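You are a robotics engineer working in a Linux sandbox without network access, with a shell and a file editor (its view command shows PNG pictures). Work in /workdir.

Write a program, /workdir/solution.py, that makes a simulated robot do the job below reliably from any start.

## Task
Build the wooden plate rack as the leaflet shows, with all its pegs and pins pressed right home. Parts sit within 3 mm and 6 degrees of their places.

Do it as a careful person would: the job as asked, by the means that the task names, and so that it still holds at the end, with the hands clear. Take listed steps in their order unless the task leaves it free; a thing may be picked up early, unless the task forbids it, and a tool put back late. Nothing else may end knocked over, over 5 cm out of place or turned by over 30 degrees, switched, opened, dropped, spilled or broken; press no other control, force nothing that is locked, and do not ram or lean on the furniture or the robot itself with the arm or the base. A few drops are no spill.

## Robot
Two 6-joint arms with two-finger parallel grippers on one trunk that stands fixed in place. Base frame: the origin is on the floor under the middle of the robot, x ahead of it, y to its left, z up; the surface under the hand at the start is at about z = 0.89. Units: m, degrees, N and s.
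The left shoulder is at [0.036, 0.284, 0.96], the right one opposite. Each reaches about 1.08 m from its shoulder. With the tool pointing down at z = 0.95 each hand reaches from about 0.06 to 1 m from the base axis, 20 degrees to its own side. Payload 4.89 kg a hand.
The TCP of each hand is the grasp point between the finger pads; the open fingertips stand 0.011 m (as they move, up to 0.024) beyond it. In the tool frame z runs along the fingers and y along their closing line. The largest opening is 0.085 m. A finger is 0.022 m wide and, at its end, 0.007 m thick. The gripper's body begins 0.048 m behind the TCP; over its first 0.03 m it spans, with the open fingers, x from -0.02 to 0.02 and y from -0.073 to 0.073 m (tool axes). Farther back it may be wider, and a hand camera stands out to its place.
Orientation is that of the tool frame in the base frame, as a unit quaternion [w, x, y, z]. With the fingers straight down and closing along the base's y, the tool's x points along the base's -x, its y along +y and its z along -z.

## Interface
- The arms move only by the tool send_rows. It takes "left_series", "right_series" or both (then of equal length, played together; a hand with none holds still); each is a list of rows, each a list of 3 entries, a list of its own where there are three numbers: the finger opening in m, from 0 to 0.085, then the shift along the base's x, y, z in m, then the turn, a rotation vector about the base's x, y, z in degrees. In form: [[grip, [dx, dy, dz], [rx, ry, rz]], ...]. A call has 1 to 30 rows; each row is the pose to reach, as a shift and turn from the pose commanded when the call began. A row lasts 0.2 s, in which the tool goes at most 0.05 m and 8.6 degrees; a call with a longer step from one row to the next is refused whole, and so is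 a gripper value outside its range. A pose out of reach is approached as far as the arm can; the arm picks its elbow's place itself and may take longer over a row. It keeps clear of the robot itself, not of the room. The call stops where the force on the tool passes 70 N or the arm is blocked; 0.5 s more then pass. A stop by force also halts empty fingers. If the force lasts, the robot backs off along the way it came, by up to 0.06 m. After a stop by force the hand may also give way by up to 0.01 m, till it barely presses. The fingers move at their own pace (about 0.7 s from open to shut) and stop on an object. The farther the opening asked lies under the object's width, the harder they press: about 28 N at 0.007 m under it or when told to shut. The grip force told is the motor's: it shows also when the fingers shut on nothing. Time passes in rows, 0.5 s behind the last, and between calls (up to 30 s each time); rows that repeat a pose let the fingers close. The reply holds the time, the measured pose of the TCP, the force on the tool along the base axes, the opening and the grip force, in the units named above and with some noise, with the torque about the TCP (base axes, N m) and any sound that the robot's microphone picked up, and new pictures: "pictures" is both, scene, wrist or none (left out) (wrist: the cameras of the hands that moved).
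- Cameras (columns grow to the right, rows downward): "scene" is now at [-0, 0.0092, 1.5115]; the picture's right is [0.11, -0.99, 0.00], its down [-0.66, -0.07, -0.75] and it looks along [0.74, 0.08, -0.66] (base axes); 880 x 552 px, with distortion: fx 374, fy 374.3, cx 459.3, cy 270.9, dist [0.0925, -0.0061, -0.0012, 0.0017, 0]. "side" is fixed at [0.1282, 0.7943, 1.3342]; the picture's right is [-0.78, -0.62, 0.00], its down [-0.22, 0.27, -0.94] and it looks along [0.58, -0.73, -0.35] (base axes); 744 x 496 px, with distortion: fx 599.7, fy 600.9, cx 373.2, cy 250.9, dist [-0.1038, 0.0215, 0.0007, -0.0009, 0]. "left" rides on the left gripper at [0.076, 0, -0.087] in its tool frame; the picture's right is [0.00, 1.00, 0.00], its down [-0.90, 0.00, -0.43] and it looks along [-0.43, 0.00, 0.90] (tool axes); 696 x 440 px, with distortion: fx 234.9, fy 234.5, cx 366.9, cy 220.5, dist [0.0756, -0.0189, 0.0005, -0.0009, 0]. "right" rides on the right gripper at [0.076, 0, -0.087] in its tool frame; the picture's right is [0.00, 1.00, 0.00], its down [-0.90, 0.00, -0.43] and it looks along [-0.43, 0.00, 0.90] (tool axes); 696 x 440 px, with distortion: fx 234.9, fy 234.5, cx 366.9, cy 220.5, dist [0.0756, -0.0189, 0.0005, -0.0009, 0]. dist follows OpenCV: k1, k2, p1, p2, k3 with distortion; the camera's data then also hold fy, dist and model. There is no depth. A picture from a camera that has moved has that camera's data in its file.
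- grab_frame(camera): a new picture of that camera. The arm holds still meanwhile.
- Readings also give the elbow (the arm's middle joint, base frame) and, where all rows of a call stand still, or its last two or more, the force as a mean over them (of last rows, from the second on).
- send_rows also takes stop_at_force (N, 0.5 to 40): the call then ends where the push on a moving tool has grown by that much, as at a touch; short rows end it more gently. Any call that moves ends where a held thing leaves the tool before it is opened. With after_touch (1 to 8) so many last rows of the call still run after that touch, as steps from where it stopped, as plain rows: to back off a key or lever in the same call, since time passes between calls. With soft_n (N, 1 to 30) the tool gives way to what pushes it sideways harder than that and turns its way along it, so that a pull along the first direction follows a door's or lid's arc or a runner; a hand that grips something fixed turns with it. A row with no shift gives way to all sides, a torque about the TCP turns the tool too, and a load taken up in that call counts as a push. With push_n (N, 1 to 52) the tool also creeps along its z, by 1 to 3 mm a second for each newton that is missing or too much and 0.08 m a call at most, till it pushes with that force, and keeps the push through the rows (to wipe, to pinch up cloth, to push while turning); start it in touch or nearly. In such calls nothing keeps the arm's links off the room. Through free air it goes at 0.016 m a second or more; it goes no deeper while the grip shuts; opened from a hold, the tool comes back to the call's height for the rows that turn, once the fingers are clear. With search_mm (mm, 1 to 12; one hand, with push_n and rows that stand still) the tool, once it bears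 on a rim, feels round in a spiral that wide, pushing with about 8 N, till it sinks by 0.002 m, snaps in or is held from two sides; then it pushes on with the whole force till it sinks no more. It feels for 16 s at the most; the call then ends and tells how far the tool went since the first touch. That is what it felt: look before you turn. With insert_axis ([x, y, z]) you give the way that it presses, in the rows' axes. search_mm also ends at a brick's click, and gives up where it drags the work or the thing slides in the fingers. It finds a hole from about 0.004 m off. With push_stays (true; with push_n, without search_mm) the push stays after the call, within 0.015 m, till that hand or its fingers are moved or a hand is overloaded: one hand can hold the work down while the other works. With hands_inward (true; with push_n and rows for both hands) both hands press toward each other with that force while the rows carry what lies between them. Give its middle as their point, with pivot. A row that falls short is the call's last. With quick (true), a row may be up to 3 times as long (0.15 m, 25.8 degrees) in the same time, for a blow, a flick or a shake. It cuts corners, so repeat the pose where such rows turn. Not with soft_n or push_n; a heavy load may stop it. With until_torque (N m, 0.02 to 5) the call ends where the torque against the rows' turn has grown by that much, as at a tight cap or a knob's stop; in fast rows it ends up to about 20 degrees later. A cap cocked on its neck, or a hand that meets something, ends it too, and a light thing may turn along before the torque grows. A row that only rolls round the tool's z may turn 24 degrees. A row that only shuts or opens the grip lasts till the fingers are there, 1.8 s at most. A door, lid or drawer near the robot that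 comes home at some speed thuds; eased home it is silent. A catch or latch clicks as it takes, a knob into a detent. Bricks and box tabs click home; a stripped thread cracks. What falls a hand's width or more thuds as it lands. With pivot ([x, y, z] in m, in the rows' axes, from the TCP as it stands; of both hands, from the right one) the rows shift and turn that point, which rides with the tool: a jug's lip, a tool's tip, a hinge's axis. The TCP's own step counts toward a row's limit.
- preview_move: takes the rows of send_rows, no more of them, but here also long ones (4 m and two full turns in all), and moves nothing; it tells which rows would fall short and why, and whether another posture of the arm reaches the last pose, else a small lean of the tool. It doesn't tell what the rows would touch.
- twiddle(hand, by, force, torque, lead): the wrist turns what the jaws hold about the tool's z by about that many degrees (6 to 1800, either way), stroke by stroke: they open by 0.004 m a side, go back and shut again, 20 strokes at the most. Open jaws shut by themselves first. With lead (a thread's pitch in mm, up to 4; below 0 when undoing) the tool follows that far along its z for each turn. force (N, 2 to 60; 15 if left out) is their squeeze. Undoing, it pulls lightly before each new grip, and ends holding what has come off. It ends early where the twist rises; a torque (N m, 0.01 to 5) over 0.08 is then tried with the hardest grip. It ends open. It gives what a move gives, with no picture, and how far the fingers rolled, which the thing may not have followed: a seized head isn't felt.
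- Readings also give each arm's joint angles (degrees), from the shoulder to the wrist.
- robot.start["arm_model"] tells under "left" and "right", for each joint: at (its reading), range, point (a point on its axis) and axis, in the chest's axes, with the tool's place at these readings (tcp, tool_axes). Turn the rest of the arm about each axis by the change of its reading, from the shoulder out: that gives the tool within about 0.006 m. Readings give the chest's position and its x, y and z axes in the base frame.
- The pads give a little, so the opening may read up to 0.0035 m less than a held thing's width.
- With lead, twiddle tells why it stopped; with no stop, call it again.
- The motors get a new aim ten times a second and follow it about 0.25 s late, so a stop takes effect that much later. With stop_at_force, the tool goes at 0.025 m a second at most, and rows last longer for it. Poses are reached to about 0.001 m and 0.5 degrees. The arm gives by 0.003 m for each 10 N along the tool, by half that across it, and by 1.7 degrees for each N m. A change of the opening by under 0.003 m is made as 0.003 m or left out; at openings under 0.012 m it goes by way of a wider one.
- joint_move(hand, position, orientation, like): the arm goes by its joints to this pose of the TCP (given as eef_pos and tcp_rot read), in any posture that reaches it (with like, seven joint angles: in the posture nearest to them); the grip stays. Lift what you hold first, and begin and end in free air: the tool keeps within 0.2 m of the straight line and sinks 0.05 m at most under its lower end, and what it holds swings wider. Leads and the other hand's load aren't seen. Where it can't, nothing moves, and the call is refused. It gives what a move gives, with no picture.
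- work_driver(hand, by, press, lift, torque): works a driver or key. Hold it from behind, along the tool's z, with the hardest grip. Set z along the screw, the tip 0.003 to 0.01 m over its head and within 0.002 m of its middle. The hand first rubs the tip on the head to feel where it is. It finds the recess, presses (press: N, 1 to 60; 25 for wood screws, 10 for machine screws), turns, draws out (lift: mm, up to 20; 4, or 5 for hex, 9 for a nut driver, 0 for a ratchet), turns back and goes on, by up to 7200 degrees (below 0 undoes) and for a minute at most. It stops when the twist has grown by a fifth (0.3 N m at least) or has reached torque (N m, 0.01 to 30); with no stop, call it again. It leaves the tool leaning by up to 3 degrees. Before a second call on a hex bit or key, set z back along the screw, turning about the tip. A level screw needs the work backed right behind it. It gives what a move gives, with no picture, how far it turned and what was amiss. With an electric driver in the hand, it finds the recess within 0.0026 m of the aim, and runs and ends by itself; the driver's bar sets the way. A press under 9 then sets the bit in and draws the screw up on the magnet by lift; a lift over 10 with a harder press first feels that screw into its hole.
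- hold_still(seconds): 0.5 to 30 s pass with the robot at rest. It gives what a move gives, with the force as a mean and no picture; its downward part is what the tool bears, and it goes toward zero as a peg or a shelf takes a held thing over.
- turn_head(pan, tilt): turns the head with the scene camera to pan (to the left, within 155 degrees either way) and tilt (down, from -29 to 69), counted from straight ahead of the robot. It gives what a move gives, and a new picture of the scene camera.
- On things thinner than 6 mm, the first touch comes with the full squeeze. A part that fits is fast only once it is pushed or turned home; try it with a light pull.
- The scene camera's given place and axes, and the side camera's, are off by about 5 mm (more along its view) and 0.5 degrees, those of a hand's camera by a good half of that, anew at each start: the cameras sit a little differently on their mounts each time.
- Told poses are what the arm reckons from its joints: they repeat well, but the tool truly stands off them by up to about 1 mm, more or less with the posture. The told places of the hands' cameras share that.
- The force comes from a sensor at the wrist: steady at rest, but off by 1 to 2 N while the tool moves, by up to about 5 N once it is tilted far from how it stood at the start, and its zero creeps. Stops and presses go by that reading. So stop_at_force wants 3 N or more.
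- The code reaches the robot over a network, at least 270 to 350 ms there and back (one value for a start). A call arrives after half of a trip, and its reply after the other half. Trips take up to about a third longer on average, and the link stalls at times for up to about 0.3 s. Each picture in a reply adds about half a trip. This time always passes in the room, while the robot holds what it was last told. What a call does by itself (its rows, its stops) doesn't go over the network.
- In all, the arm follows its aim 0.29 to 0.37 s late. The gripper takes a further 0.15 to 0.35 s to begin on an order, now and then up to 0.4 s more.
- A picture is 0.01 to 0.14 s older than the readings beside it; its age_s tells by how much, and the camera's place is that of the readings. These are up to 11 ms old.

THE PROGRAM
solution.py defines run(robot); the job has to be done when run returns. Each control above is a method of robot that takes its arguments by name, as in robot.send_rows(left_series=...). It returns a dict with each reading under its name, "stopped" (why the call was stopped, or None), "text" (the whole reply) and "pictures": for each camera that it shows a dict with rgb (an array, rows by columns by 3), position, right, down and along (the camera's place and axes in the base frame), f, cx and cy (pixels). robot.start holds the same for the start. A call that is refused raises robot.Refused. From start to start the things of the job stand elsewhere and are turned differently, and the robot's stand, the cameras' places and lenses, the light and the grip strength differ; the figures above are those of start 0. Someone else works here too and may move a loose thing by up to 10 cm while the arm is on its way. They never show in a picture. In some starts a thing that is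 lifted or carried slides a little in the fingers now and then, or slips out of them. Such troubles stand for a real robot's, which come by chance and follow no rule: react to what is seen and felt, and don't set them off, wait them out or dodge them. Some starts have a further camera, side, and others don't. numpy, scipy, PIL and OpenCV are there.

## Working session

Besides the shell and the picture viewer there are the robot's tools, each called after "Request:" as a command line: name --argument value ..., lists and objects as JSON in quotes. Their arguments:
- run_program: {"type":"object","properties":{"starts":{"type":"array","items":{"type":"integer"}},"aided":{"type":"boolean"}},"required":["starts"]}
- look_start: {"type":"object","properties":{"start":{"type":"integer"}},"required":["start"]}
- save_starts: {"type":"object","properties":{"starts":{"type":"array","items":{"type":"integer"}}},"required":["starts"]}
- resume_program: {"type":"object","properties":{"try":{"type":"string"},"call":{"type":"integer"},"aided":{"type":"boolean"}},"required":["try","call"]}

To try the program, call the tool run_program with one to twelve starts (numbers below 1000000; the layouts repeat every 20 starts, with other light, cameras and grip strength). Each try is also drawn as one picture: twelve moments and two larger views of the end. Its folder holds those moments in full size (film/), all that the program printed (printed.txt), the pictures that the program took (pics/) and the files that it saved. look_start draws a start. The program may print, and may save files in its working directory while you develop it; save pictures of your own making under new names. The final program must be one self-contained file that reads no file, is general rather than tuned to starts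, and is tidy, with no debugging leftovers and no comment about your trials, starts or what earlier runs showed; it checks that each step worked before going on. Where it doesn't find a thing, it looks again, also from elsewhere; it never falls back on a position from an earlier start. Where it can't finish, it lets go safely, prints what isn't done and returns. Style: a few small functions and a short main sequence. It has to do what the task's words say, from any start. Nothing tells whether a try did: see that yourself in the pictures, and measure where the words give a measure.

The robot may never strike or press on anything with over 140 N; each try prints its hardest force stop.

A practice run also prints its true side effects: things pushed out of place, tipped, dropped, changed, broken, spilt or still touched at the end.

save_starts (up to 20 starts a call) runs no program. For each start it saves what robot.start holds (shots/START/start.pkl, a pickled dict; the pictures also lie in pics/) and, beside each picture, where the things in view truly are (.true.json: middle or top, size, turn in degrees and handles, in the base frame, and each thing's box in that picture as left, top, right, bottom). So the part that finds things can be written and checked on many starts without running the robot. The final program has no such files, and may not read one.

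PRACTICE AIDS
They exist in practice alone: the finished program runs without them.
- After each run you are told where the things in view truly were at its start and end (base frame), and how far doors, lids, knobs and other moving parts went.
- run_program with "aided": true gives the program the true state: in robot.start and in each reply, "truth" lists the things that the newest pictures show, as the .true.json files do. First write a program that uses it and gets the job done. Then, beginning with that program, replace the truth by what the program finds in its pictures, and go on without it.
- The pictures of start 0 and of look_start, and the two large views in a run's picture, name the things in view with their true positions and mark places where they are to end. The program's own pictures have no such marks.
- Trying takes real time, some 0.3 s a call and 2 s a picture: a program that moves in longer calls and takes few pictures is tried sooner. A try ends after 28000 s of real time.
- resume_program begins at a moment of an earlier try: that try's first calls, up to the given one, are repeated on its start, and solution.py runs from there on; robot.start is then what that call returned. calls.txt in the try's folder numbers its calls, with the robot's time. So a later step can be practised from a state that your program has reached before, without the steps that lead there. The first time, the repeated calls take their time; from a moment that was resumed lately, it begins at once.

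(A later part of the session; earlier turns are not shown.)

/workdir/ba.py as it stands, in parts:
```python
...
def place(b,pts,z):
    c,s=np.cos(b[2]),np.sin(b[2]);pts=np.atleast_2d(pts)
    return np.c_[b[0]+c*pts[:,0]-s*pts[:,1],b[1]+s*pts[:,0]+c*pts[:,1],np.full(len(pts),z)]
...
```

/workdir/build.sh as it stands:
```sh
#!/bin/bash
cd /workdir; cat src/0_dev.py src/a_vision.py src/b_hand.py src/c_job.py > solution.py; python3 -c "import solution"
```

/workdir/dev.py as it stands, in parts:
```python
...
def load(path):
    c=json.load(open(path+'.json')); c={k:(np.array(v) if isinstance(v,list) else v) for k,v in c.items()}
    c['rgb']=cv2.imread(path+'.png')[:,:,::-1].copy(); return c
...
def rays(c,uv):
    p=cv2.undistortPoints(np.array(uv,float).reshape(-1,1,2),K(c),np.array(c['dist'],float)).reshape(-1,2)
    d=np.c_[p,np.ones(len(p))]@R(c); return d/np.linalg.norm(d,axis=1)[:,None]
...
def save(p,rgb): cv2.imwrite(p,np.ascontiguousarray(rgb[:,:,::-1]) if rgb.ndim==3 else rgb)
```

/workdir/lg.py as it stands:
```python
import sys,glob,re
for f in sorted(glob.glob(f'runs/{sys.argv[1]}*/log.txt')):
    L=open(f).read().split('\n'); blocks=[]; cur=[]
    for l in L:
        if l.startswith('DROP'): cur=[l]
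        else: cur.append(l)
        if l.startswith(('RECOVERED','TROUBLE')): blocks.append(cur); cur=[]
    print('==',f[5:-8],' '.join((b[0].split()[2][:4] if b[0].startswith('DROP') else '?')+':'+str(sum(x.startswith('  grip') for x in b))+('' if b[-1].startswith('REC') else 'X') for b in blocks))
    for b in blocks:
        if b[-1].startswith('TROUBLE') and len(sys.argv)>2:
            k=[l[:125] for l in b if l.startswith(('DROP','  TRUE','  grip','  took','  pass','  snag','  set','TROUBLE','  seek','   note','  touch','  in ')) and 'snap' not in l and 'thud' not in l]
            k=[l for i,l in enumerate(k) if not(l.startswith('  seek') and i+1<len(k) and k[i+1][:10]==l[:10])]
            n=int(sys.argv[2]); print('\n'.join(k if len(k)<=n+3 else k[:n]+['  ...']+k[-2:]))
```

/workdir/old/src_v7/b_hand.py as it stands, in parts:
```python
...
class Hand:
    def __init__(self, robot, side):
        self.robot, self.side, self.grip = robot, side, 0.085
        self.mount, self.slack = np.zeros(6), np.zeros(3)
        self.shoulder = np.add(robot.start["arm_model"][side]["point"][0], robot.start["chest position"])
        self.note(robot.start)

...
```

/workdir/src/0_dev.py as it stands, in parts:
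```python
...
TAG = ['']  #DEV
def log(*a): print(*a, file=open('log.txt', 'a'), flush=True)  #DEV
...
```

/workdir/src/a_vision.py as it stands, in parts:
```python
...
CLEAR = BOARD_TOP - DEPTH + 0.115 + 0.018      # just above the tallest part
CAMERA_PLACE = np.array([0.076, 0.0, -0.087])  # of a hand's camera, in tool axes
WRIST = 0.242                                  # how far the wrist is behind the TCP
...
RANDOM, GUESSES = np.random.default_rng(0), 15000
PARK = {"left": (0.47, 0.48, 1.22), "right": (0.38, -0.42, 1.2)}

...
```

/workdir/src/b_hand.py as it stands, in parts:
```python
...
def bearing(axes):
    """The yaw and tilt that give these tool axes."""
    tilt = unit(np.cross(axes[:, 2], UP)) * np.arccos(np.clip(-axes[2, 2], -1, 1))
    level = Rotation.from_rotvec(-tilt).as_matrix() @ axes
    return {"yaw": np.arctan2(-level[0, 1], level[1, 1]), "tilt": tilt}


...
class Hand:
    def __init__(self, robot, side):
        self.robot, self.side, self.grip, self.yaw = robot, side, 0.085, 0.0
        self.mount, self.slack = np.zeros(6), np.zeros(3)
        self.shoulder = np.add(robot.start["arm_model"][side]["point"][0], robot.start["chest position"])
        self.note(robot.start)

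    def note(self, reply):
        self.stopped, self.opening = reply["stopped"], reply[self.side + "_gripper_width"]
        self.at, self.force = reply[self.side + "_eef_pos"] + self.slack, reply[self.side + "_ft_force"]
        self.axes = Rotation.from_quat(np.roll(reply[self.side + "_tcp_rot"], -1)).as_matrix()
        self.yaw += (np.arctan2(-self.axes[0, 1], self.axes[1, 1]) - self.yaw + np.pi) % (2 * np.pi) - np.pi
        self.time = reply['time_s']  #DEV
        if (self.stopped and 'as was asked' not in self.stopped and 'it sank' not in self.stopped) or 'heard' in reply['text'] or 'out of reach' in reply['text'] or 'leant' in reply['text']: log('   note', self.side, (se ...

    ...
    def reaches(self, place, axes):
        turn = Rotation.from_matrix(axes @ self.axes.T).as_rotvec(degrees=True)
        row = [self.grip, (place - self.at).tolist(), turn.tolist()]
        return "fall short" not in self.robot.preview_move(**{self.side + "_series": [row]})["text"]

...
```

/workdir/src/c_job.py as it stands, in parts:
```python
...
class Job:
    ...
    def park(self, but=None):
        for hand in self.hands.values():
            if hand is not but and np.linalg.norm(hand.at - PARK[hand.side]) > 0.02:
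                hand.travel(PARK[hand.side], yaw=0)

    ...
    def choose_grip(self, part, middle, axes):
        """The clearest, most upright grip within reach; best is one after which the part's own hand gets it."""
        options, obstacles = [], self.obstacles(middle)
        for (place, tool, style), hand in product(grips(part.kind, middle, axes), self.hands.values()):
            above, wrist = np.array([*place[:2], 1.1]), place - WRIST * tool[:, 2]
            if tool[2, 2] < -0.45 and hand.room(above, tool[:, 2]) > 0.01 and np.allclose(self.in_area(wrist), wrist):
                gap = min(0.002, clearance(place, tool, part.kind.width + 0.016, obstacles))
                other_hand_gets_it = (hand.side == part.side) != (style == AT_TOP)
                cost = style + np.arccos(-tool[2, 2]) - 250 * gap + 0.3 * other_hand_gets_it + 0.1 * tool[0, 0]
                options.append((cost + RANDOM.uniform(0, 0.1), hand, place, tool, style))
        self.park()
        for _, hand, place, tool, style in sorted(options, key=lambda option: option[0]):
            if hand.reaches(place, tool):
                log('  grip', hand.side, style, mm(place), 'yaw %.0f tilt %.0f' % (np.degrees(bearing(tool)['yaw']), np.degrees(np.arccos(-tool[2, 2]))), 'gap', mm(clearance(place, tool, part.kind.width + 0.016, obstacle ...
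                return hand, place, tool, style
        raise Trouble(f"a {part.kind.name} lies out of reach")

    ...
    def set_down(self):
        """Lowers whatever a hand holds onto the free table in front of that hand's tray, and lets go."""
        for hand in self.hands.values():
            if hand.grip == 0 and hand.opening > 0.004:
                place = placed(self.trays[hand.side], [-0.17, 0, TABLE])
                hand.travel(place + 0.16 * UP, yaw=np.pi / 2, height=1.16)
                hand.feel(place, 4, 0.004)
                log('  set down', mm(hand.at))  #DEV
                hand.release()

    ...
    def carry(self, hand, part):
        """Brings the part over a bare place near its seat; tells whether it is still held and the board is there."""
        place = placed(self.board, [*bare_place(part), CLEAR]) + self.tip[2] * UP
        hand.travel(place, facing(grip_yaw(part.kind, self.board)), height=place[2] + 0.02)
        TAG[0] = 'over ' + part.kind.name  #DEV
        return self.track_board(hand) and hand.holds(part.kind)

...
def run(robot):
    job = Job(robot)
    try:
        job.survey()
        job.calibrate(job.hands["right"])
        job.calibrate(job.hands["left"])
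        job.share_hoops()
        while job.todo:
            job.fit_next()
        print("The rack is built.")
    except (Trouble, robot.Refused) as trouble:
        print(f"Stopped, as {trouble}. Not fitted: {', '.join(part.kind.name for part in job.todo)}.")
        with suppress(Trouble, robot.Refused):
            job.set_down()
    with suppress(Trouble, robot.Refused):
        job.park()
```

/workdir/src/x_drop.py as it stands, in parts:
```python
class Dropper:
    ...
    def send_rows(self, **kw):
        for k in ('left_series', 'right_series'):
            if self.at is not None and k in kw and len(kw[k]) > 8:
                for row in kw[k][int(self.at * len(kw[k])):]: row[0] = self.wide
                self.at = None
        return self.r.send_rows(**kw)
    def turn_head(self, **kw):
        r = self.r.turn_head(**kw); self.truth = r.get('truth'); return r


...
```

```bash
cd /workdir; ./build.sh; python3 lg.py 022 14; grep -h "note" runs/022*/log.txt | grep -v -E "snap|thud" | cut -c1-260
```

```text
== 022_start11 long:1 long:1 shor:1 shor:1 hoop:1 spoo:1 gree:1X ?:0X
DROP 13 green-tipped pin 0.30 1613.3
  TRUE [627.0, -82.0, 909.0] 102
  seek True [627.0, -81.3, 908.5] [-0.35  0.91 -0.2 ] 0.42
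  grip left 0.5 [633.1, -89.1, 931.6] yaw 110 tilt 14 gap 3.3 cost 0.31
  took 4.6 0.0115 [-0.6, 1.3, 2.6]
  pass [-14.6, -0.3, 17.1] 0.0171 [0.7, -0.7, 0.2] 0.0115
   note left  ['left hand out of reach, approached as far as the arm can: row 17 (row 17: joint 6 at its end (1 is at the sho
   note left  ['left hand out of reach, approached as far as the arm can: row 1 (row 1: joint 6 at its end (1 is at the shoul
TROUBLE 13 the left arm did not get to its place (out of reach)
  set down [476.8, -198.1, 977.8]
   note left  ['left hand out of reach, approached as far as the arm can: row 2 (row 2: joint 6 at its end (1 is at the shoul
TROUBLE 14 the left arm did not get to its place (out of reach)
== 022_start12 long:1 long:1 shor:1 shor:1 hoop:1 spoo:1 gree:1
== 022_start15 long:1 long:1 shor:0 shor:1 hoop:0X ?:0X ?:0X ?:0X
DROP 11 hoop 0.54 1093.3
  TRUE [832.0, 134.0, 945.0] 128
  seek True [834.2, 132.8, 942.9] [-0.4  -0.68 -0.62] 0.26
   note left stopped in row 6 (left hand): the arm was blocked (hand on something outside); the commanded pose is now the mea
TROUBLE 11 the left arm did not get to its place (stopped in row 6 (left hand): the arm was blocked (hand on something outsid
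   note left stopped in row 2 (left hand): the arm was blocked (hand on something outside); the commanded pose is now the mea
TROUBLE 12 the left arm did not get to its place (stopped in row 2 (left hand): the arm was blocked (hand on something outsid
   note left stopped in row 2 (left hand): the arm was blocked; the commanded pose is now the measured one ['the left wrist l
TROUBLE 13 the left arm did not get to its place (stopped in row 2 (left hand): the arm was blocked; the commanded pose is no
   note left stopped in row 3 (left hand): the arm was blocked (hand on something outside); the commanded pose is now the mea
TROUBLE 14 the left arm did not get to its place (stopped in row 3 (left hand): the arm was blocked (hand on something outsid
== 022_start17 long:1 long:1 shor:1X ?:0X ?:0X ?:0X ?:0X ?:0X ?:0X ?:0X ?:0X
DROP 6 short peg 0.59 666.0
  TRUE [471.0, 90.0, 921.0] 90
  seek True [471.4, 89.3, 920.4] [ 0.2  -0.98 -0.02] 0.29
  grip left 0.5 [477.9, 65.6, 940.9] yaw 101 tilt 5 gap 1.4 cost 0.34
  took 9.2 0.0115 [-0.6, -0.5, -0.2]
  pass [-23.9, -0.3, 21.3] 0.0115 [-0.2, 2.1, 2.9] 0.0115
   note left  ['left hand out of reach, approached as far as the arm can: row 17 (row 17: joint 6 at its end (1 is at the sho
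   note left  ['left hand out of reach, approached as far as the arm can: row 1 (row 1: joint 6 at its end (1 is at the shoul
TROUBLE 6 the left arm did not get to its place (out of reach)
  set down [375.5, -200.3, 947.2]
   note left  ['left hand out of reach, approached as far as the arm can: row 2 (row 2: joint 6 at its end (1 is at the shoul
TROUBLE 7 the left arm did not get to its place (out of reach)
   note left  ['left hand out of reach, approached as far as the arm can: row 2 (row 2: joint 6 at its end (1 is at the shoul
TROUBLE 8 the left arm did not get to its place (out of reach)
   note left  ['left hand out of reach, approached as far as the arm can: row 2 (row 2: joint 6 at its end (1 is at the shoul
TROUBLE 9 the left arm did not get to its place (out of reach)
   note left  ['left hand out of reach, approached as far as the arm can: row 2 (row 2: joint 6 at its end (1 is at the shoul
TROUBLE 10 the left arm did not get to its place (out of reach)
   note left  ['left hand out of reach, approached as far as the arm can: row 2 (row 2: joint 6 at its end (1 is at the shoul
TROUBLE 11 the left arm did not get to its place (out of reach)
   note left  ['left hand out of reach, approached as far as the arm can: row 2 (row 2: joint 6 at its end (1 is at the shoul
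TROUBLE 12 the left arm did not get to its place (out of reach)
   note left  ['left hand out of reach, approached as far as the arm can: row 2 (row 2: joint 6 at its end (1 is at the shoul
TROUBLE 13 the left arm did not get to its place (out of reach)
   note left  ['left hand out of reach, approached as far as the arm can: row 2 (row 2: joint 6 at its end (1 is at the shoul
TROUBLE 14 the left arm did not get to its place (out of reach)
== 022_start2 long:1 long:1 shor:1 shor:1 hoop:1X ?:0X ?:0X ?:0X
DROP 11 hoop 0.53 1236.8
  TRUE [628.0, -131.0, 909.0] 75
  seek True [633.1, -132.3, 910.6] [-0.18  0.95  0.24] 0.27
  grip left 0.5 [587.8, -137.1, 932.2] yaw 100 tilt 14 gap 13.5 cost 0.36
  took 0.9 0.0077 [-0.8, -1.7, 0.2]
  pass [8.7, -45.2, 12.0] 0.0077 [-3.4, -1.9, 1.6] 0.0077
   note left  ['left hand out of reach, approached as far as the arm can: row 17 (row 17: joint 6 at its end (1 is at the sho
   note left  ['left hand out of reach, approached as far as the arm can: row 1 (row 1: joint 6 at its end (1 is at the shoul
TROUBLE 11 the left arm did not get to its place (out of reach)
  set down [477.7, -350.3, 996.7]
   note left  ['left hand out of reach, approached as far as the arm can: row 2 (row 2: joint 6 at its end (1 is at the shoul
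TROUBLE 12 the left arm did not get to its place (out of reach)
   note left  ['left hand out of reach, approached as far as the arm can: row 2 (row 2: joint 6 at its end (1 is at the shoul
TROUBLE 13 the left arm did not get to its place (out of reach)
   note left  ['left hand out of reach, approached as far as the arm can: row 2 (row 2: joint 6 at its end (1 is at the shoul
TROUBLE 14 the left arm did not get to its place (out of reach)
== 022_start8 long:1 long:1 shor:1 shor:6X hoop:1 spoo:1 gree:1
DROP 7 short peg 0.37 830.3
  TRUE [608.0, -184.0, 896.0] 90
  seek True [608.9, -183.7, 895.5] [0.99 0.16 0.02] 0.36
  grip left 0.5 [631.6, -176.1, 916.6] yaw -171 tilt 11 gap -4.1 cost 1.86
  took 15.2 0.0 [-1.0, -0.6, 5.5]
  TRUE [608.0, -182.0, 896.0] 90
  seek True [609.0, -181.6, 895.5] [0.99 0.14 0.02] 0.38
  grip left 0.5 [589.8, -176.5, 914.8] yaw 8 tilt 22 gap -2.8 cost 1.55
  took 14.7 0.0 [-2.1, -0.5, 5.8]
   note left stopped in row 2 (left hand): the held thing left the tool; the commanded pose is now the measured one [] [589.2
  TRUE [608.0, -184.0, 896.0] 90
  seek True [609.5, -184.3, 895.4] [0.99 0.13 0.02] 0.32
  grip left 0.5 [625.3, -177.7, 916.4] yaw -172 tilt 12 gap -3.8 cost 1.83
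  took 14.6 0.0 [-1.4, -1.3, 5.5]
  ...
   note left stopped in row 2 (left hand): the held thing left the tool; the commanded pose is now the measured one [] [625.1
TROUBLE 7 a short peg does not get into its hole
   note left  ['left hand out of reach, approached as far as the arm can: row 17 (row 17: joint 6 at its end (1 is at the shoulder); short by 0.013 m and 8.0 degrees)'] [489.4, 212.1, 1220.2] 0.0483 1734.1
   note left  ['left hand out of reach, approached as far as the arm can: row 1 (row 1: joint 6 at its end (1 is at the shoulder); short by 0.01 m and 6.0 degrees)'] [489.3, 211.9, 1220.2] 0.0483 1735.3
   note left  ['left hand out of reach, approached as far as the arm can: row 2 (row 2: joint 6 at its end (1 is at the shoulder); short by 0.01 m and 6.0 degrees)'] [489.3, 211.7, 1220.2] 0.0483 1750.1
   note left  ['left hand out of reach, approached as far as the arm can: row 2 (row 2: joint 6 at its end (1 is at the shoulder); short by 0.01 m and 6.0 degrees)'] [488.5, 212.0, 1220.3] 0.0483 1751.4
   note left stopped in row 6 (left hand): the arm was blocked (hand on something outside); the commanded pose is now the measured one ['the left wrist leant on something, up to 28 N'] [755.1, 143.9, 1201.4] 0.0853 1160.0
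   note left stopped in row 2 (left hand): the arm was blocked (hand on something outside); the commanded pose is now the measured one ['the left wrist leant on something, up to 82 N'] [753.3, 143.2, 1201.4] 0.0853 1161.3
   note left stopped in row 2 (left hand): the arm was blocked; the commanded pose is now the measured one ['the left wrist leant on something, up to 34 N'] [753.1, 142.3, 1201.3] 0.0853 1162.5
   note left stopped in row 3 (left hand): the arm was blocked (hand on something outside); the commanded pose is now the measured one ['the left wrist leant on something, up to 73 N'] [750.0, 141.9, 1201.1] 0.0853 1163.7
   note left stopped in row 2 (left hand): the arm was blocked (hand on something outside); the commanded pose is now the measured one ['the left wrist leant on something, up to 47 N'] [746.2, 140.5, 1201.0] 0.0853 1164.9
   note left  ['left hand out of reach, approached as far as the arm can: row 17 (row 17: joint 6 at its end (1 is at the shoulder); short by 0.013 m and 8.0 degrees)'] [489.5, 211.6, 1220.1] 0.0415 780.4
   note left  ['left hand out of reach, approached as far as the arm can: row 1 (row 1: joint 6 at its end (1 is at the shoulder); short by 0.01 m and 6.0 degrees)'] [489.5, 211.4, 1220.2] 0.0415 781.6
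   note left  ['left hand out of reach, approached as far as the arm can: row 2 (row 2: joint 6 at its end (1 is at the shoulder); short by 0.01 m and 6.0 degrees)'] [489.2, 211.2, 1220.3] 0.0415 797.8
   note left  ['left hand out of reach, approached as far as the arm can: row 2 (row 2: joint 6 at its end (1 is at the shoulder); short by 0.01 m and 6.0 degrees)'] [488.1, 211.1, 1219.8] 0.0415 799.1
   note left  ['left hand out of reach, approached as far as the arm can: row 2 (row 2: joint 6 at its end (1 is at the shoulder); short by 0.01 m and 6.0 degrees)'] [488.1, 210.9, 1219.9] 0.0415 800.4
   note left  ['left hand out of reach, approached as far as the arm can: row 2 (row 2: joint 6 at its end (1 is at the shoulder); short by 0.01 m and 6.0 degrees)'] [488.2, 211.8, 1219.9] 0.0415 801.7
   note left  ['left hand out of reach, approached as far as the arm can: row 2 (row 2: joint 6 at its end (1 is at the shoulder); short by 0.01 m and 6.0 degrees)'] [487.9, 211.6, 1219.9] 0.0415 803.0
   note left  ['left hand out of reach, approached as far as the arm can: row 2 (row 2: joint 6 at its end (1 is at the shoulder); short by 0.01 m and 6.0 degrees)'] [487.0, 211.8, 1220.8] 0.0415 804.4
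   note left  ['left hand out of reach, approached as far as the arm can: row 2 (row 2: joint 6 at its end (1 is at the shoulder); short by 0.01 m and 6.0 degrees)'] [487.2, 211.9, 1220.7] 0.0415 805.7
   note left  ['left hand out of reach, approached as far as the arm can: row 2 (row 2: joint 6 at its end (1 is at the shoulder); short by 0.01 m and 6.0 degrees)'] [486.3, 211.7, 1220.7] 0.0415 807.0
   note left  ['left hand out of reach, approached as far as the arm can: row 2 (row 2: joint 6 at its end (1 is at the shoulder); short by 0.011 m and 7.0 degrees)'] [486.3, 211.5, 1220.6] 0.0415 808.3
   note left  ['left hand out of reach, approached as far as the arm can: row 17 (row 17: joint 6 at its end (1 is at the shoulder); short by 0.012 m and 7.0 degrees)'] [489.4, 212.2, 1219.3] 0.0385 1369.1
   note left  ['left hand out of reach, approached as far as the arm can: row 1 (row 1: joint 6 at its end (1 is at the shoulder); short by 0.01 m and 6.0 degrees)'] [489.3, 212.1, 1219.4] 0.0385 1370.2
   note left  ['left hand out of reach, approached as far as the arm can: row 2 (row 2: joint 6 at its end (1 is at the shoulder); short by 0.011 m and 7.0 degrees)'] [488.9, 212.2, 1219.5] 0.0385 1384.0
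   note left  ['left hand out of reach, approached as far as the arm can: row 2 (row 2: joint 6 at its end (1 is at the shoulder); short by 0.01 m and 6.0 degrees)'] [489.2, 212.2, 1220.8] 0.0385 1385.4
   note left  ['left hand out of reach, approached as far as the arm can: row 2 (row 2: joint 6 at its end (1 is at the shoulder); short by 0.01 m and 6.0 degrees)'] [488.9, 212.0, 1221.0] 0.0385 1386.8
   note left  ['left hand out of reach, approached as far as the arm can: row 2 (row 2: joint 6 at its end (1 is at the shoulder); short by 0.01 m and 6.0 degrees)'] [488.0, 212.2, 1220.7] 0.0385 1388.1
   note left stopped in row 2 (left hand): the held thing left the tool; the commanded pose is now the measured one [] [589.2, -174.2, 923.4] 0.0 995.8
   note left stopped in row 2 (left hand): the held thing left the tool; the commanded pose is now the measured one [] [624.9, -176.0, 925.1] 0.0 1083.3
   note left stopped in row 2 (left hand): the held thing left the tool; the commanded pose is now the measured one [] [583.1, -177.6, 925.1] 0.0 1260.8
   note left stopped in row 2 (left hand): the held thing left the tool; the commanded pose is now the measured one [] [625.1, -171.6, 923.6] 0.0 1349.4
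```

```bash
cd /workdir; cat > solution.py <<'EOF'
import numpy as np
def run(robot):
    n = 10
    robot.send_rows(left_series=[[0.085, [-0.1*k/n, 0.25*k/n, 0], [0,0,0]] for k in range(1, n+1)], right_series=[[0.085, [-0.1*k/n, -0.17*k/n, 0], [0,0,0]] for k in range(1, n+1)])
    for pan, tilt in ((0, 10), (-35, 10)):
        robot.turn_head(pan=pan, tilt=tilt)
    r = robot.send_rows(left_series=[[0.085, [0, 0, 0], [0, -8*k, 0]] for k in range(1, 10)], pictures="wrist")
EOF
```

```text
(no output)
```

Request:
run_program --starts '[15]' --aided true

```text
start 15: the program ran to its end; ended at 10 s after 4 calls; force stops 0; side effects: none; picture: runs/023_start15/film.png
truly, at the start (base frame, m): plate rack board middle [0.604, 0.124, 0.902], turned -92.0 degrees; steel hoop middle [0.705, 0.441, 0.952], turned 1.0 degrees; steel hoop middle [0.71, -0.195, 0.951], turned 0.0 degrees; steel spoon pot middle [0.698, -0.33, 0.941], turned -90.0 degrees; long peg middle [0.552, 0.506, 0.951], turned -89.0 degrees; long peg middle [0.553, 0.44, 0.951], turned -89.0 degrees; long peg middle [0.553, 0.374, 0.951], turned -89.0 degrees; long peg middle [0.629, 0.506, 0.951], turned -89.0 degrees; long peg middle [0.63, 0.44, 0.951], turned -89.0 degrees; long peg middle [0.63, 0.374, 0.951], turned -89.0 degrees; short peg middle [0.558, -0.134, 0.929], turned -90.0 degrees; short peg middle [0.558, -0.2, 0.929], turned -90.0 degrees; short peg middle [0.558, -0.266, 0.929], turned -90.0 degrees; short peg middle [0.635, -0.134, 0.929], turned -90.0 degrees; green-tipped pin middle [0.635, -0.2, 0.946], turned -90.0 degrees; green-tipped pin middle [0.635, -0.266, 0.946], turned -90.0 degrees
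truly, at the end (base frame, m): plate rack board middle [0.604, 0.124, 0.902], turned -92.0 degrees; steel hoop middle [0.705, 0.441, 0.952], turned 1.0 degrees; steel hoop middle [0.71, -0.195, 0.951], turned 0.0 degrees; steel spoon pot middle [0.698, -0.33, 0.941], turned -90.0 degrees; long peg middle [0.552, 0.506, 0.951], turned -89.0 degrees; long peg middle [0.553, 0.44, 0.951], turned -89.0 degrees; long peg middle [0.553, 0.374, 0.951], turned -89.0 degrees; long peg middle [0.629, 0.506, 0.951], turned -89.0 degrees; long peg middle [0.63, 0.44, 0.951], turned -89.0 degrees; long peg middle [0.63, 0.374, 0.951], turned -89.0 degrees; short peg middle [0.558, -0.134, 0.929], turned -90.0 degrees; short peg middle [0.558, -0.2, 0.929], turned -90.0 degrees; short peg middle [0.558, -0.266, 0.929], turned -90.0 degrees; short peg middle [0.635, -0.134, 0.929], turned -90.0 degrees; green-tipped pin middle [0.635, -0.2, 0.946], turned -90.0 degrees; green-tipped pin middle [0.635, -0.266, 0.946], turned -90.0 degrees
```

```bash
cd /workdir; ./build.sh; ls runs/023_start15/pics; python3 - <<'EOF'
from PIL import Image
import glob
fs=[f for f in sorted(glob.glob('runs/023_start15/pics/*.png')) if '000_' not in f or 'side' in f]
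W=Image.new('RGB',(880*2,552*2))
for j,f in enumerate(fs[:4]): W.paste(Image.open(f),(880*(j%2),552*(j//2))); print(f)
W.save('t.png')
EOF
```

```text
000_left.json
000_left.png
000_right.json
000_right.png
000_scene.json
000_scene.png
000_side.json
000_side.png
002_scene.json
002_scene.png
003_scene.json
003_scene.png
004_left.json
004_left.png
runs/023_start15/pics/000_side.png
runs/023_start15/pics/002_scene.png
runs/023_start15/pics/003_scene.png
runs/023_start15/pics/004_left.png
```

View /workdir/t.png

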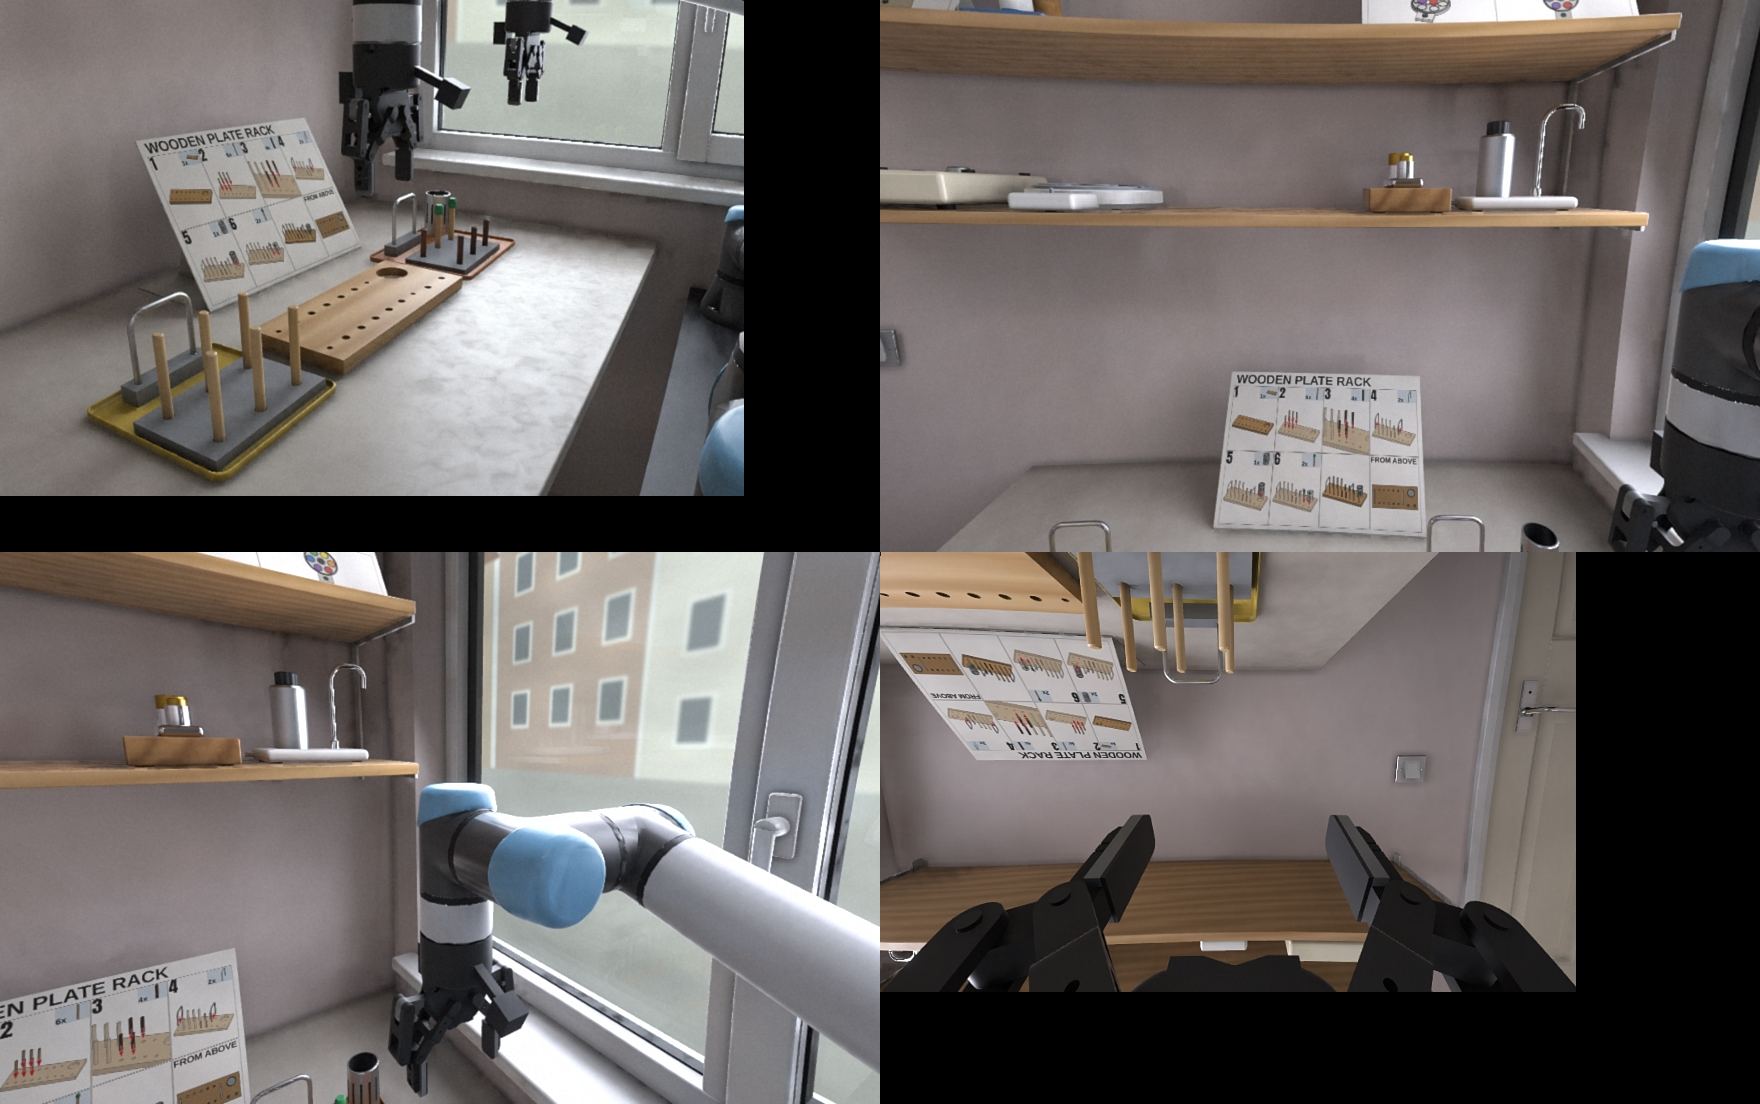

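```bash
cd /workdir; python3 - <<'EOF'
from dev import *
a=load('runs/023_start15/pics/002_scene'); b=load('runs/023_start15/pics/004_left')
print(a['rgb'][205:235,459].mean(1).round()); print(b['rgb'][375:400,366].mean(1).round())
ra=rays(a,[(459,226.5)])[0]; rb=rays(b,[(366,385)])[0]
t=np.linalg.solve(np.array([[ra[0],-rb[0]],[ra[2],-rb[2]]]),(b['position']-a['position'])[[0,2]])
print(a['position']+t[0]*ra)
EOF
```

```text
[ 82.  79.  80.  77.  75.  94.  95. 108. 123. 134. 142. 141. 134. 132.
 129. 127. 126. 123. 120. 120. 118. 115. 102. 115. 115. 116. 119. 116.
 118. 118.]
[ 76.  76.  76.  73.  74.  95. 104. 102. 104. 106. 111. 115. 119. 121.
 122. 130. 132. 133. 137. 141. 136. 107.  65.  51.  55.]
[ 7.35133964e-01 -6.28664172e-04  1.50842083e+00]
```

```bash
cd /workdir; python3 - <<'EOF'
from dev import *
a=load('runs/023_start15/pics/002_scene'); b=load('runs/023_start15/pics/004_left')
print(a['position'],b['position'])
for va,vb in ((226.5,379.5),(214,396)):
    ra=rays(a,[(459,va)])[0]; rb=rays(b,[(366,vb)])[0]
    t=np.linalg.solve(np.array([[ra[0],-rb[0]],[ra[2],-rb[2]]]),(b['position']-a['position'])[[0,2]])
    print(a['position']+t[0]*ra)
EOF
```

```text
[ 1.0500e-02 -1.0000e-04  1.5634e+00] [0.284  0.523  1.1037]
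[ 7.47818223e-01 -6.37918104e-04  1.50745846e+00]
[ 7.31058292e-01 -6.19793712e-04  1.52864937e+00]
```

```bash
cd /workdir; cat > sub.py <<'EOF'
def sub(f, pairs):
    s=open(f).read()
    for a,b in pairs:
        assert s.count(a)==1,(f,a,s.count(a))
        s=s.replace(a,b)
    open(f,'w').write(s)
EOF
python3 - <<'EOF'
from sub import sub
sub('src/a_vision.py',[
('PARK = {"left": (0.47, 0.48, 1.22), "right": (0.38, -0.42, 1.2)}','PARK = {"left": (0.47, 0.48, HIGH), "right": (0.38, -0.42, HIGH)}'),
('CAMERA_PLACE =','HIGH = 1.165                                   # a TCP up to here keeps the wrist under the wall shelf\nCAMERA_PLACE ='),
])
sub('src/b_hand.py',[
('self.robot, self.side, self.grip, self.yaw = robot, side, 0.085, 0.0','self.robot, self.side, self.grip = robot, side, 0.085'),
('self.yaw += (np.arctan2(-self.axes[0, 1], self.axes[1, 1]) - self.yaw + np.pi) % (2 * np.pi) - np.pi','self.yaw = bearing(self.axes)["yaw"]'),
("        self.time = reply['time_s']  #DEV\n","        self.time, TAG[1:] = reply['time_s'], [l for l in reply['text'].split('\\n') if l.startswith('hardest')]  #DEV\n"),
])
sub('src/c_job.py',[
('yaw=np.pi / 2, height=1.16)','yaw=np.pi / 2, height=HIGH)'),
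('height=place[2] + 0.02)','height=min(place[2] + 0.02, HIGH))'),
('            if hand.reaches(place, tool):','            if abs(bearing(tool)["yaw"]) < 3 and hand.reaches(place, tool):'),
('''    with suppress(Trouble, robot.Refused):
        job.park()''','''    with suppress(Trouble, robot.Refused):
        job.park()
    log('END', TAG[1:])  #DEV'''),
])
sub('src/x_drop.py',[("    job.park()\n","    log('END', TAG[1:]); job.park()\n")])
EOF
./build.sh; cat src/x_drop.py >> solution.py
```

```text
(no output)
```

Request:
run_program --starts '[11,15,17,2,1,6]' --aided true

```text
start 11: the program ran to its end; ended at 1940 s after 810 calls; force stops 0; side effects: pr short0 on the floor; picture: runs/024_start11/film.png
truly, at the start (base frame, m): plate rack board middle [0.625, 0.127, 0.902], turned 164.0 degrees; steel hoop middle [0.741, 0.435, 0.952], turned -2.0 degrees; steel hoop middle [0.76, -0.195, 0.951], turned 0.0 degrees; steel spoon pot middle [0.748, -0.33, 0.941], turned -90.0 degrees; long peg middle [0.591, 0.505, 0.951], turned -92.0 degrees; long peg middle [0.589, 0.439, 0.951], turned -92.0 degrees; long peg middle [0.587, 0.373, 0.951], turned -92.0 degrees; long peg middle [0.668, 0.503, 0.951], turned -92.0 degrees; long peg middle [0.666, 0.437, 0.951], turned -92.0 degrees; long peg middle [0.664, 0.371, 0.951], turned -92.0 degrees; short peg middle [0.608, -0.134, 0.929], turned -90.0 degrees; short peg middle [0.608, -0.2, 0.929], turned -90.0 degrees; short peg middle [0.608, -0.266, 0.929], turned -90.0 degrees; short peg middle [0.685, -0.134, 0.929], turned -90.0 degrees; green-tipped pin middle [0.685, -0.2, 0.946], turned -90.0 degrees; green-tipped pin middle [0.685, -0.266, 0.946], turned -90.0 degrees
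truly, at the end (base frame, m): plate rack board middle [0.591, 0.095, 0.902], turned 166.0 degrees; steel hoop middle [0.383, 0.104, 0.907], turned -171.0 degrees; steel hoop middle [0.529, 0.111, 0.957], turned 165.0 degrees; steel spoon pot middle [0.478, -0.2, 0.937], turned 167.0 degrees; long peg middle [0.723, 0.107, 0.956], turned -159.0 degrees; long peg middle [0.701, 0.02, 0.956], turned -105.0 degrees; long peg middle [0.686, 0.117, 0.956], turned -104.0 degrees; long peg middle [0.664, 0.03, 0.956], turned -105.0 degrees; long peg middle [0.649, 0.126, 0.956], turned 156.0 degrees; long peg middle [0.627, 0.039, 0.956], turned -104.0 degrees; short peg middle [0.576, 0.229, 0.006], turned 137.0 degrees; short peg middle [0.59, 0.048, 0.934], turned -105.0 degrees; short peg middle [0.576, 0.145, 0.934], turned 114.0 degrees; short peg middle [0.553, 0.058, 0.934], turned -104.0 degrees; green-tipped pin middle [0.504, 0.17, 0.951], turned 175.0 degrees; green-tipped pin middle [0.455, 0.183, 0.951], turned -105.0 degrees

start 15: the program ran to its end; ended at 1887 s after 771 calls; force stops 0; side effects: none; picture: runs/024_start15/film.png
truly, at the start (base frame, m): plate rack board middle [0.604, 0.124, 0.902], turned -92.0 degrees; steel hoop middle [0.705, 0.441, 0.952], turned 1.0 degrees; steel hoop middle [0.71, -0.195, 0.951], turned 0.0 degrees; steel spoon pot middle [0.698, -0.33, 0.941], turned -90.0 degrees; long peg middle [0.552, 0.506, 0.951], turned -89.0 degrees; long peg middle [0.553, 0.44, 0.951], turned -89.0 degrees; long peg middle [0.553, 0.374, 0.951], turned -89.0 degrees; long peg middle [0.629, 0.506, 0.951], turned -89.0 degrees; long peg middle [0.63, 0.44, 0.951], turned -89.0 degrees; long peg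 middle [0.63, 0.374, 0.951], turned -89.0 degrees; short peg middle [0.558, -0.134, 0.929], turned -90.0 degrees; short peg middle [0.558, -0.2, 0.929], turned -90.0 degrees; short peg middle [0.558, -0.266, 0.929], turned -90.0 degrees; short peg middle [0.635, -0.134, 0.929], turned -90.0 degrees; green-tipped pin middle [0.635, -0.2, 0.946], turned -90.0 degrees; green-tipped pin middle [0.635, -0.266, 0.946], turned -90.0 degrees
truly, at the end (base frame, m): plate rack board middle [0.599, 0.124, 0.902], turned -91.0 degrees; steel hoop middle [0.603, 0.286, 0.957], turned -91.0 degrees; steel hoop middle [0.598, 0.059, 0.957], turned 89.0 degrees; steel spoon pot middle [0.631, -0.005, 0.946], turned 90.0 degrees; long peg middle [0.557, 0.249, 0.956], turned 21.0 degrees; long peg middle [0.647, 0.248, 0.956], turned -1.0 degrees; long peg middle [0.556, 0.212, 0.956], turned 32.0 degrees; long peg middle [0.646, 0.21, 0.956], turned -1.0 degrees; long peg middle [0.555, 0.173, 0.956], turned -1.0 degrees; long peg middle [0.645, 0.172, 0.956], turned -1.0 degrees; short peg middle [0.555, 0.135, 0.934], turned -1.0 degrees; short peg middle [0.645, 0.134, 0.934], turned -143.0 degrees; short peg middle [0.554, 0.097, 0.934], turned -10.0 degrees; short peg middle [0.644, 0.096, 0.934], turned 15.0 degrees; green-tipped pin middle [0.545, 0.022, 0.951], turned -2.0 degrees; green-tipped pin middle [0.544, -0.029, 0.951], turned 123.0 degrees

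start 17: the program ran to its end; ended at 2097 s after 868 calls; force stops 0; side effects: none; picture: runs/024_start17/film.png
truly, at the start (base frame, m): plate rack board middle [0.519, 0.173, 0.902], turned 1.0 degrees; steel hoop middle [0.649, 0.455, 0.952], turned 2.0 degrees; steel hoop middle [0.66, -0.195, 0.951], turned 0.0 degrees; steel spoon pot middle [0.648, -0.33, 0.941], turned -90.0 degrees; long peg middle [0.495, 0.516, 0.951], turned -88.0 degrees; long peg middle [0.497, 0.45, 0.951], turned -88.0 degrees; long peg middle [0.499, 0.384, 0.951], turned -88.0 degrees; long peg middle [0.572, 0.518, 0.951], turned -88.0 degrees; long peg middle [0.574, 0.452, 0.951], turned -88.0 degrees; long peg middle [0.576, 0.386, 0.951], turned -88.0 degrees; short peg middle [0.508, -0.134, 0.929], turned -90.0 degrees; short peg middle [0.508, -0.2, 0.929], turned -90.0 degrees; short peg middle [0.508, -0.266, 0.929], turned -90.0 degrees; short peg middle [0.585, -0.134, 0.929], turned -90.0 degrees; green-tipped pin middle [0.585, -0.2, 0.946], turned -90.0 degrees; green-tipped pin middle [0.585, -0.266, 0.946], turned -90.0 degrees
truly, at the end (base frame, m): plate rack board middle [0.486, 0.138, 0.902], turned 1.0 degrees; steel hoop middle [0.549, 0.14, 0.957], turned -179.0 degrees; steel hoop middle [0.323, 0.135, 0.957], turned -179.0 degrees; steel spoon pot middle [0.613, 0.176, 0.946], turned 1.0 degrees; long peg middle [0.361, 0.091, 0.956], turned 146.0 degrees; long peg middle [0.36, 0.181, 0.956], turned -107.0 degrees; long peg middle [0.399, 0.092, 0.956], turned -89.0 degrees; long peg middle [0.398, 0.182, 0.956], turned -89.0 degrees; long peg middle [0.437, 0.092, 0.956], turned 63.0 degrees; long peg middle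 [0.436, 0.182, 0.956], turned -89.0 degrees; short peg middle [0.475, 0.093, 0.934], turned -33.0 degrees; short peg middle [0.474, 0.183, 0.934], turned 80.0 degrees; short peg middle [0.513, 0.094, 0.934], turned -89.0 degrees; short peg middle [0.512, 0.184, 0.934], turned -89.0 degrees; green-tipped pin middle [0.579, -0.206, 0.946], turned -92.0 degrees; green-tipped pin middle [0.639, 0.089, 0.951], turned -89.0 degrees

start 2: the program ran to its end; ended at 2116 s after 864 calls; force stops 0; side effects: none; picture: runs/024_start2/film.png
truly, at the start (base frame, m): plate rack board middle [0.609, -0.042, 0.902], turned -166.0 degrees; steel hoop middle [0.74, 0.26, 0.952], turned -14.0 degrees; steel hoop middle [0.76, -0.345, 0.951], turned 0.0 degrees; steel spoon pot middle [0.748, -0.48, 0.941], turned -90.0 degrees; long peg middle [0.608, 0.36, 0.951], turned -104.0 degrees; long peg middle [0.593, 0.296, 0.951], turned -104.0 degrees; long peg middle [0.577, 0.232, 0.951], turned -104.0 degrees; long peg middle [0.683, 0.342, 0.951], turned -104.0 degrees; long peg middle [0.667, 0.278, 0.951], turned -104.0 degrees; long peg middle [0.652, 0.214, 0.951], turned -104.0 degrees; short peg middle [0.608, -0.284, 0.929], turned -90.0 degrees; short peg middle [0.608, -0.35, 0.929], turned -90.0 degrees; short peg middle [0.608, -0.416, 0.929], turned -90.0 degrees; short peg middle [0.685, -0.284, 0.929], turned -90.0 degrees; green-tipped pin middle [0.685, -0.35, 0.946], turned -90.0 degrees; green-tipped pin middle [0.685, -0.416, 0.946], turned -90.0 degrees
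truly, at the end (base frame, m): plate rack board middle [0.581, -0.016, 0.902], turned -172.0 degrees; steel hoop middle [0.741, 0.008, 0.957], turned -172.0 degrees; steel hoop middle [0.52, -0.025, 0.957], turned -172.0 degrees; steel spoon pot middle [0.458, -0.069, 0.946], turned 99.0 degrees; long peg middle [0.698, 0.046, 0.956], turned 93.0 degrees; long peg middle [0.711, -0.043, 0.956], turned -81.0 degrees; long peg middle [0.66, 0.041, 0.956], turned 172.0 degrees; long peg middle [0.673, -0.048, 0.956], turned -82.0 degrees; long peg middle [0.623, 0.035, 0.956], turned -79.0 degrees; long peg middle [0.636, -0.054, 0.956], turned -79.0 degrees; short peg middle [0.585, 0.03, 0.934], turned 89.0 degrees; short peg middle [0.598, -0.059, 0.934], turned -79.0 degrees; short peg middle [0.548, 0.025, 0.934], turned -81.0 degrees; short peg middle [0.56, -0.064, 0.934], turned -121.0 degrees; green-tipped pin middle [0.472, 0.021, 0.951], turned 119.0 degrees; green-tipped pin middle [0.422, 0.014, 0.951], turned -82.0 degrees

start 1: the program ran to its end; ended at 1840 s after 761 calls; force stops 0; side effects: none; picture: runs/024_start1/film.png
truly, at the start (base frame, m): plate rack board middle [0.505, 0.096, 0.902], turned -16.0 degrees; steel hoop middle [0.63, 0.409, 0.952], turned -11.0 degrees; steel hoop middle [0.66, -0.195, 0.951], turned 0.0 degrees; steel spoon pot middle [0.648, -0.33, 0.941], turned -90.0 degrees; long peg middle [0.494, 0.504, 0.951], turned -101.0 degrees; long peg middle [0.481, 0.439, 0.951], turned -101.0 degrees; long peg middle [0.468, 0.374, 0.951], turned -101.0 degrees; long peg middle [0.57, 0.489, 0.951], turned -101.0 degrees; long peg middle [0.557, 0.424, 0.951], turned -101.0 degrees; long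 peg middle [0.544, 0.359, 0.951], turned -101.0 degrees; short peg middle [0.508, -0.134, 0.929], turned -90.0 degrees; short peg middle [0.508, -0.2, 0.929], turned -90.0 degrees; short peg middle [0.508, -0.266, 0.929], turned -90.0 degrees; short peg middle [0.585, -0.134, 0.929], turned -90.0 degrees; green-tipped pin middle [0.585, -0.2, 0.946], turned -90.0 degrees; green-tipped pin middle [0.585, -0.266, 0.946], turned -90.0 degrees
truly, at the end (base frame, m): plate rack board middle [0.505, 0.095, 0.902], turned -16.0 degrees; steel hoop middle [0.566, 0.077, 0.957], turned -16.0 degrees; steel hoop middle [0.349, 0.14, 0.957], turned -16.0 degrees; steel spoon pot middle [0.636, 0.092, 0.946], turned 74.0 degrees; long peg middle [0.372, 0.087, 0.956], turned -106.0 degrees; long peg middle [0.397, 0.174, 0.956], turned 22.0 degrees; long peg middle [0.408, 0.077, 0.956], turned -106.0 degrees; long peg middle [0.434, 0.163, 0.956], turned 175.0 degrees; long peg middle [0.445, 0.066, 0.956], turned -106.0 degrees; long peg middle [0.47, 0.152, 0.956], turned -106.0 degrees; short peg middle [0.481, 0.055, 0.934], turned -106.0 degrees; short peg middle [0.506, 0.142, 0.934], turned -76.0 degrees; short peg middle [0.518, 0.045, 0.934], turned 19.0 degrees; short peg middle [0.543, 0.131, 0.934], turned -106.0 degrees; green-tipped pin middle [0.591, 0.018, 0.954], turned -99.0 degrees; green-tipped pin middle [0.59, -0.268, 0.946], turned -90.0 degrees

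start 6: the program ran to its end; ended at 1932 s after 776 calls; force stops 0; side effects: none; picture: runs/024_start6/film.png
truly, at the start (base frame, m): plate rack board middle [0.615, 0.158, 0.902], turned 8.0 degrees; steel hoop middle [0.698, 0.394, 0.952], turned 0.0 degrees; steel hoop middle [0.71, -0.245, 0.951], turned 0.0 degrees; steel spoon pot middle [0.698, -0.38, 0.941], turned -90.0 degrees; long peg middle [0.547, 0.461, 0.951], turned -90.0 degrees; long peg middle [0.546, 0.395, 0.951], turned -90.0 degrees; long peg middle [0.546, 0.329, 0.951], turned -90.0 degrees; long peg middle [0.624, 0.46, 0.951], turned -90.0 degrees; long peg middle [0.623, 0.394, 0.951], turned -90.0 degrees; long peg middle [0.623, 0.328, 0.951], turned -90.0 degrees; short peg middle [0.558, -0.184, 0.929], turned -90.0 degrees; short peg middle [0.558, -0.25, 0.929], turned -90.0 degrees; short peg middle [0.558, -0.316, 0.929], turned -90.0 degrees; short peg middle [0.635, -0.184, 0.929], turned -90.0 degrees; green-tipped pin middle [0.635, -0.25, 0.946], turned -90.0 degrees; green-tipped pin middle [0.635, -0.316, 0.946], turned -90.0 degrees
truly, at the end (base frame, m): plate rack board middle [0.346, -0.16, 0.902], turned 90.0 degrees; steel hoop middle [0.346, -0.097, 0.957], turned -90.0 degrees; steel hoop middle [0.412, 0.395, 0.948], turned 180.0 degrees; steel spoon pot middle [0.312, -0.031, 0.946], turned -1.0 degrees; long peg middle [0.39, -0.286, 0.956], turned -1.0 degrees; long peg middle [0.3, -0.285, 0.956], turned 0.0 degrees; long peg middle [0.39, -0.248, 0.956], turned 146.0 degrees; long peg middle [0.3, -0.247, 0.956], turned -1.0 degrees; long peg middle [0.391, -0.21, 0.956], turned 74.0 degrees; long peg middle [0.301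, -0.209, 0.956], turned -1.0 degrees; short peg middle [0.394, -0.169, 0.946], turned 42.0 degrees; short peg middle [0.301, -0.171, 0.934], turned 29.0 degrees; short peg middle [0.391, -0.134, 0.934], turned 0.0 degrees; short peg middle [0.301, -0.133, 0.934], turned -17.0 degrees; green-tipped pin middle [0.399, -0.057, 0.951], turned 179.0 degrees; green-tipped pin middle [0.629, -0.31, 0.946], turned -89.0 degrees
```

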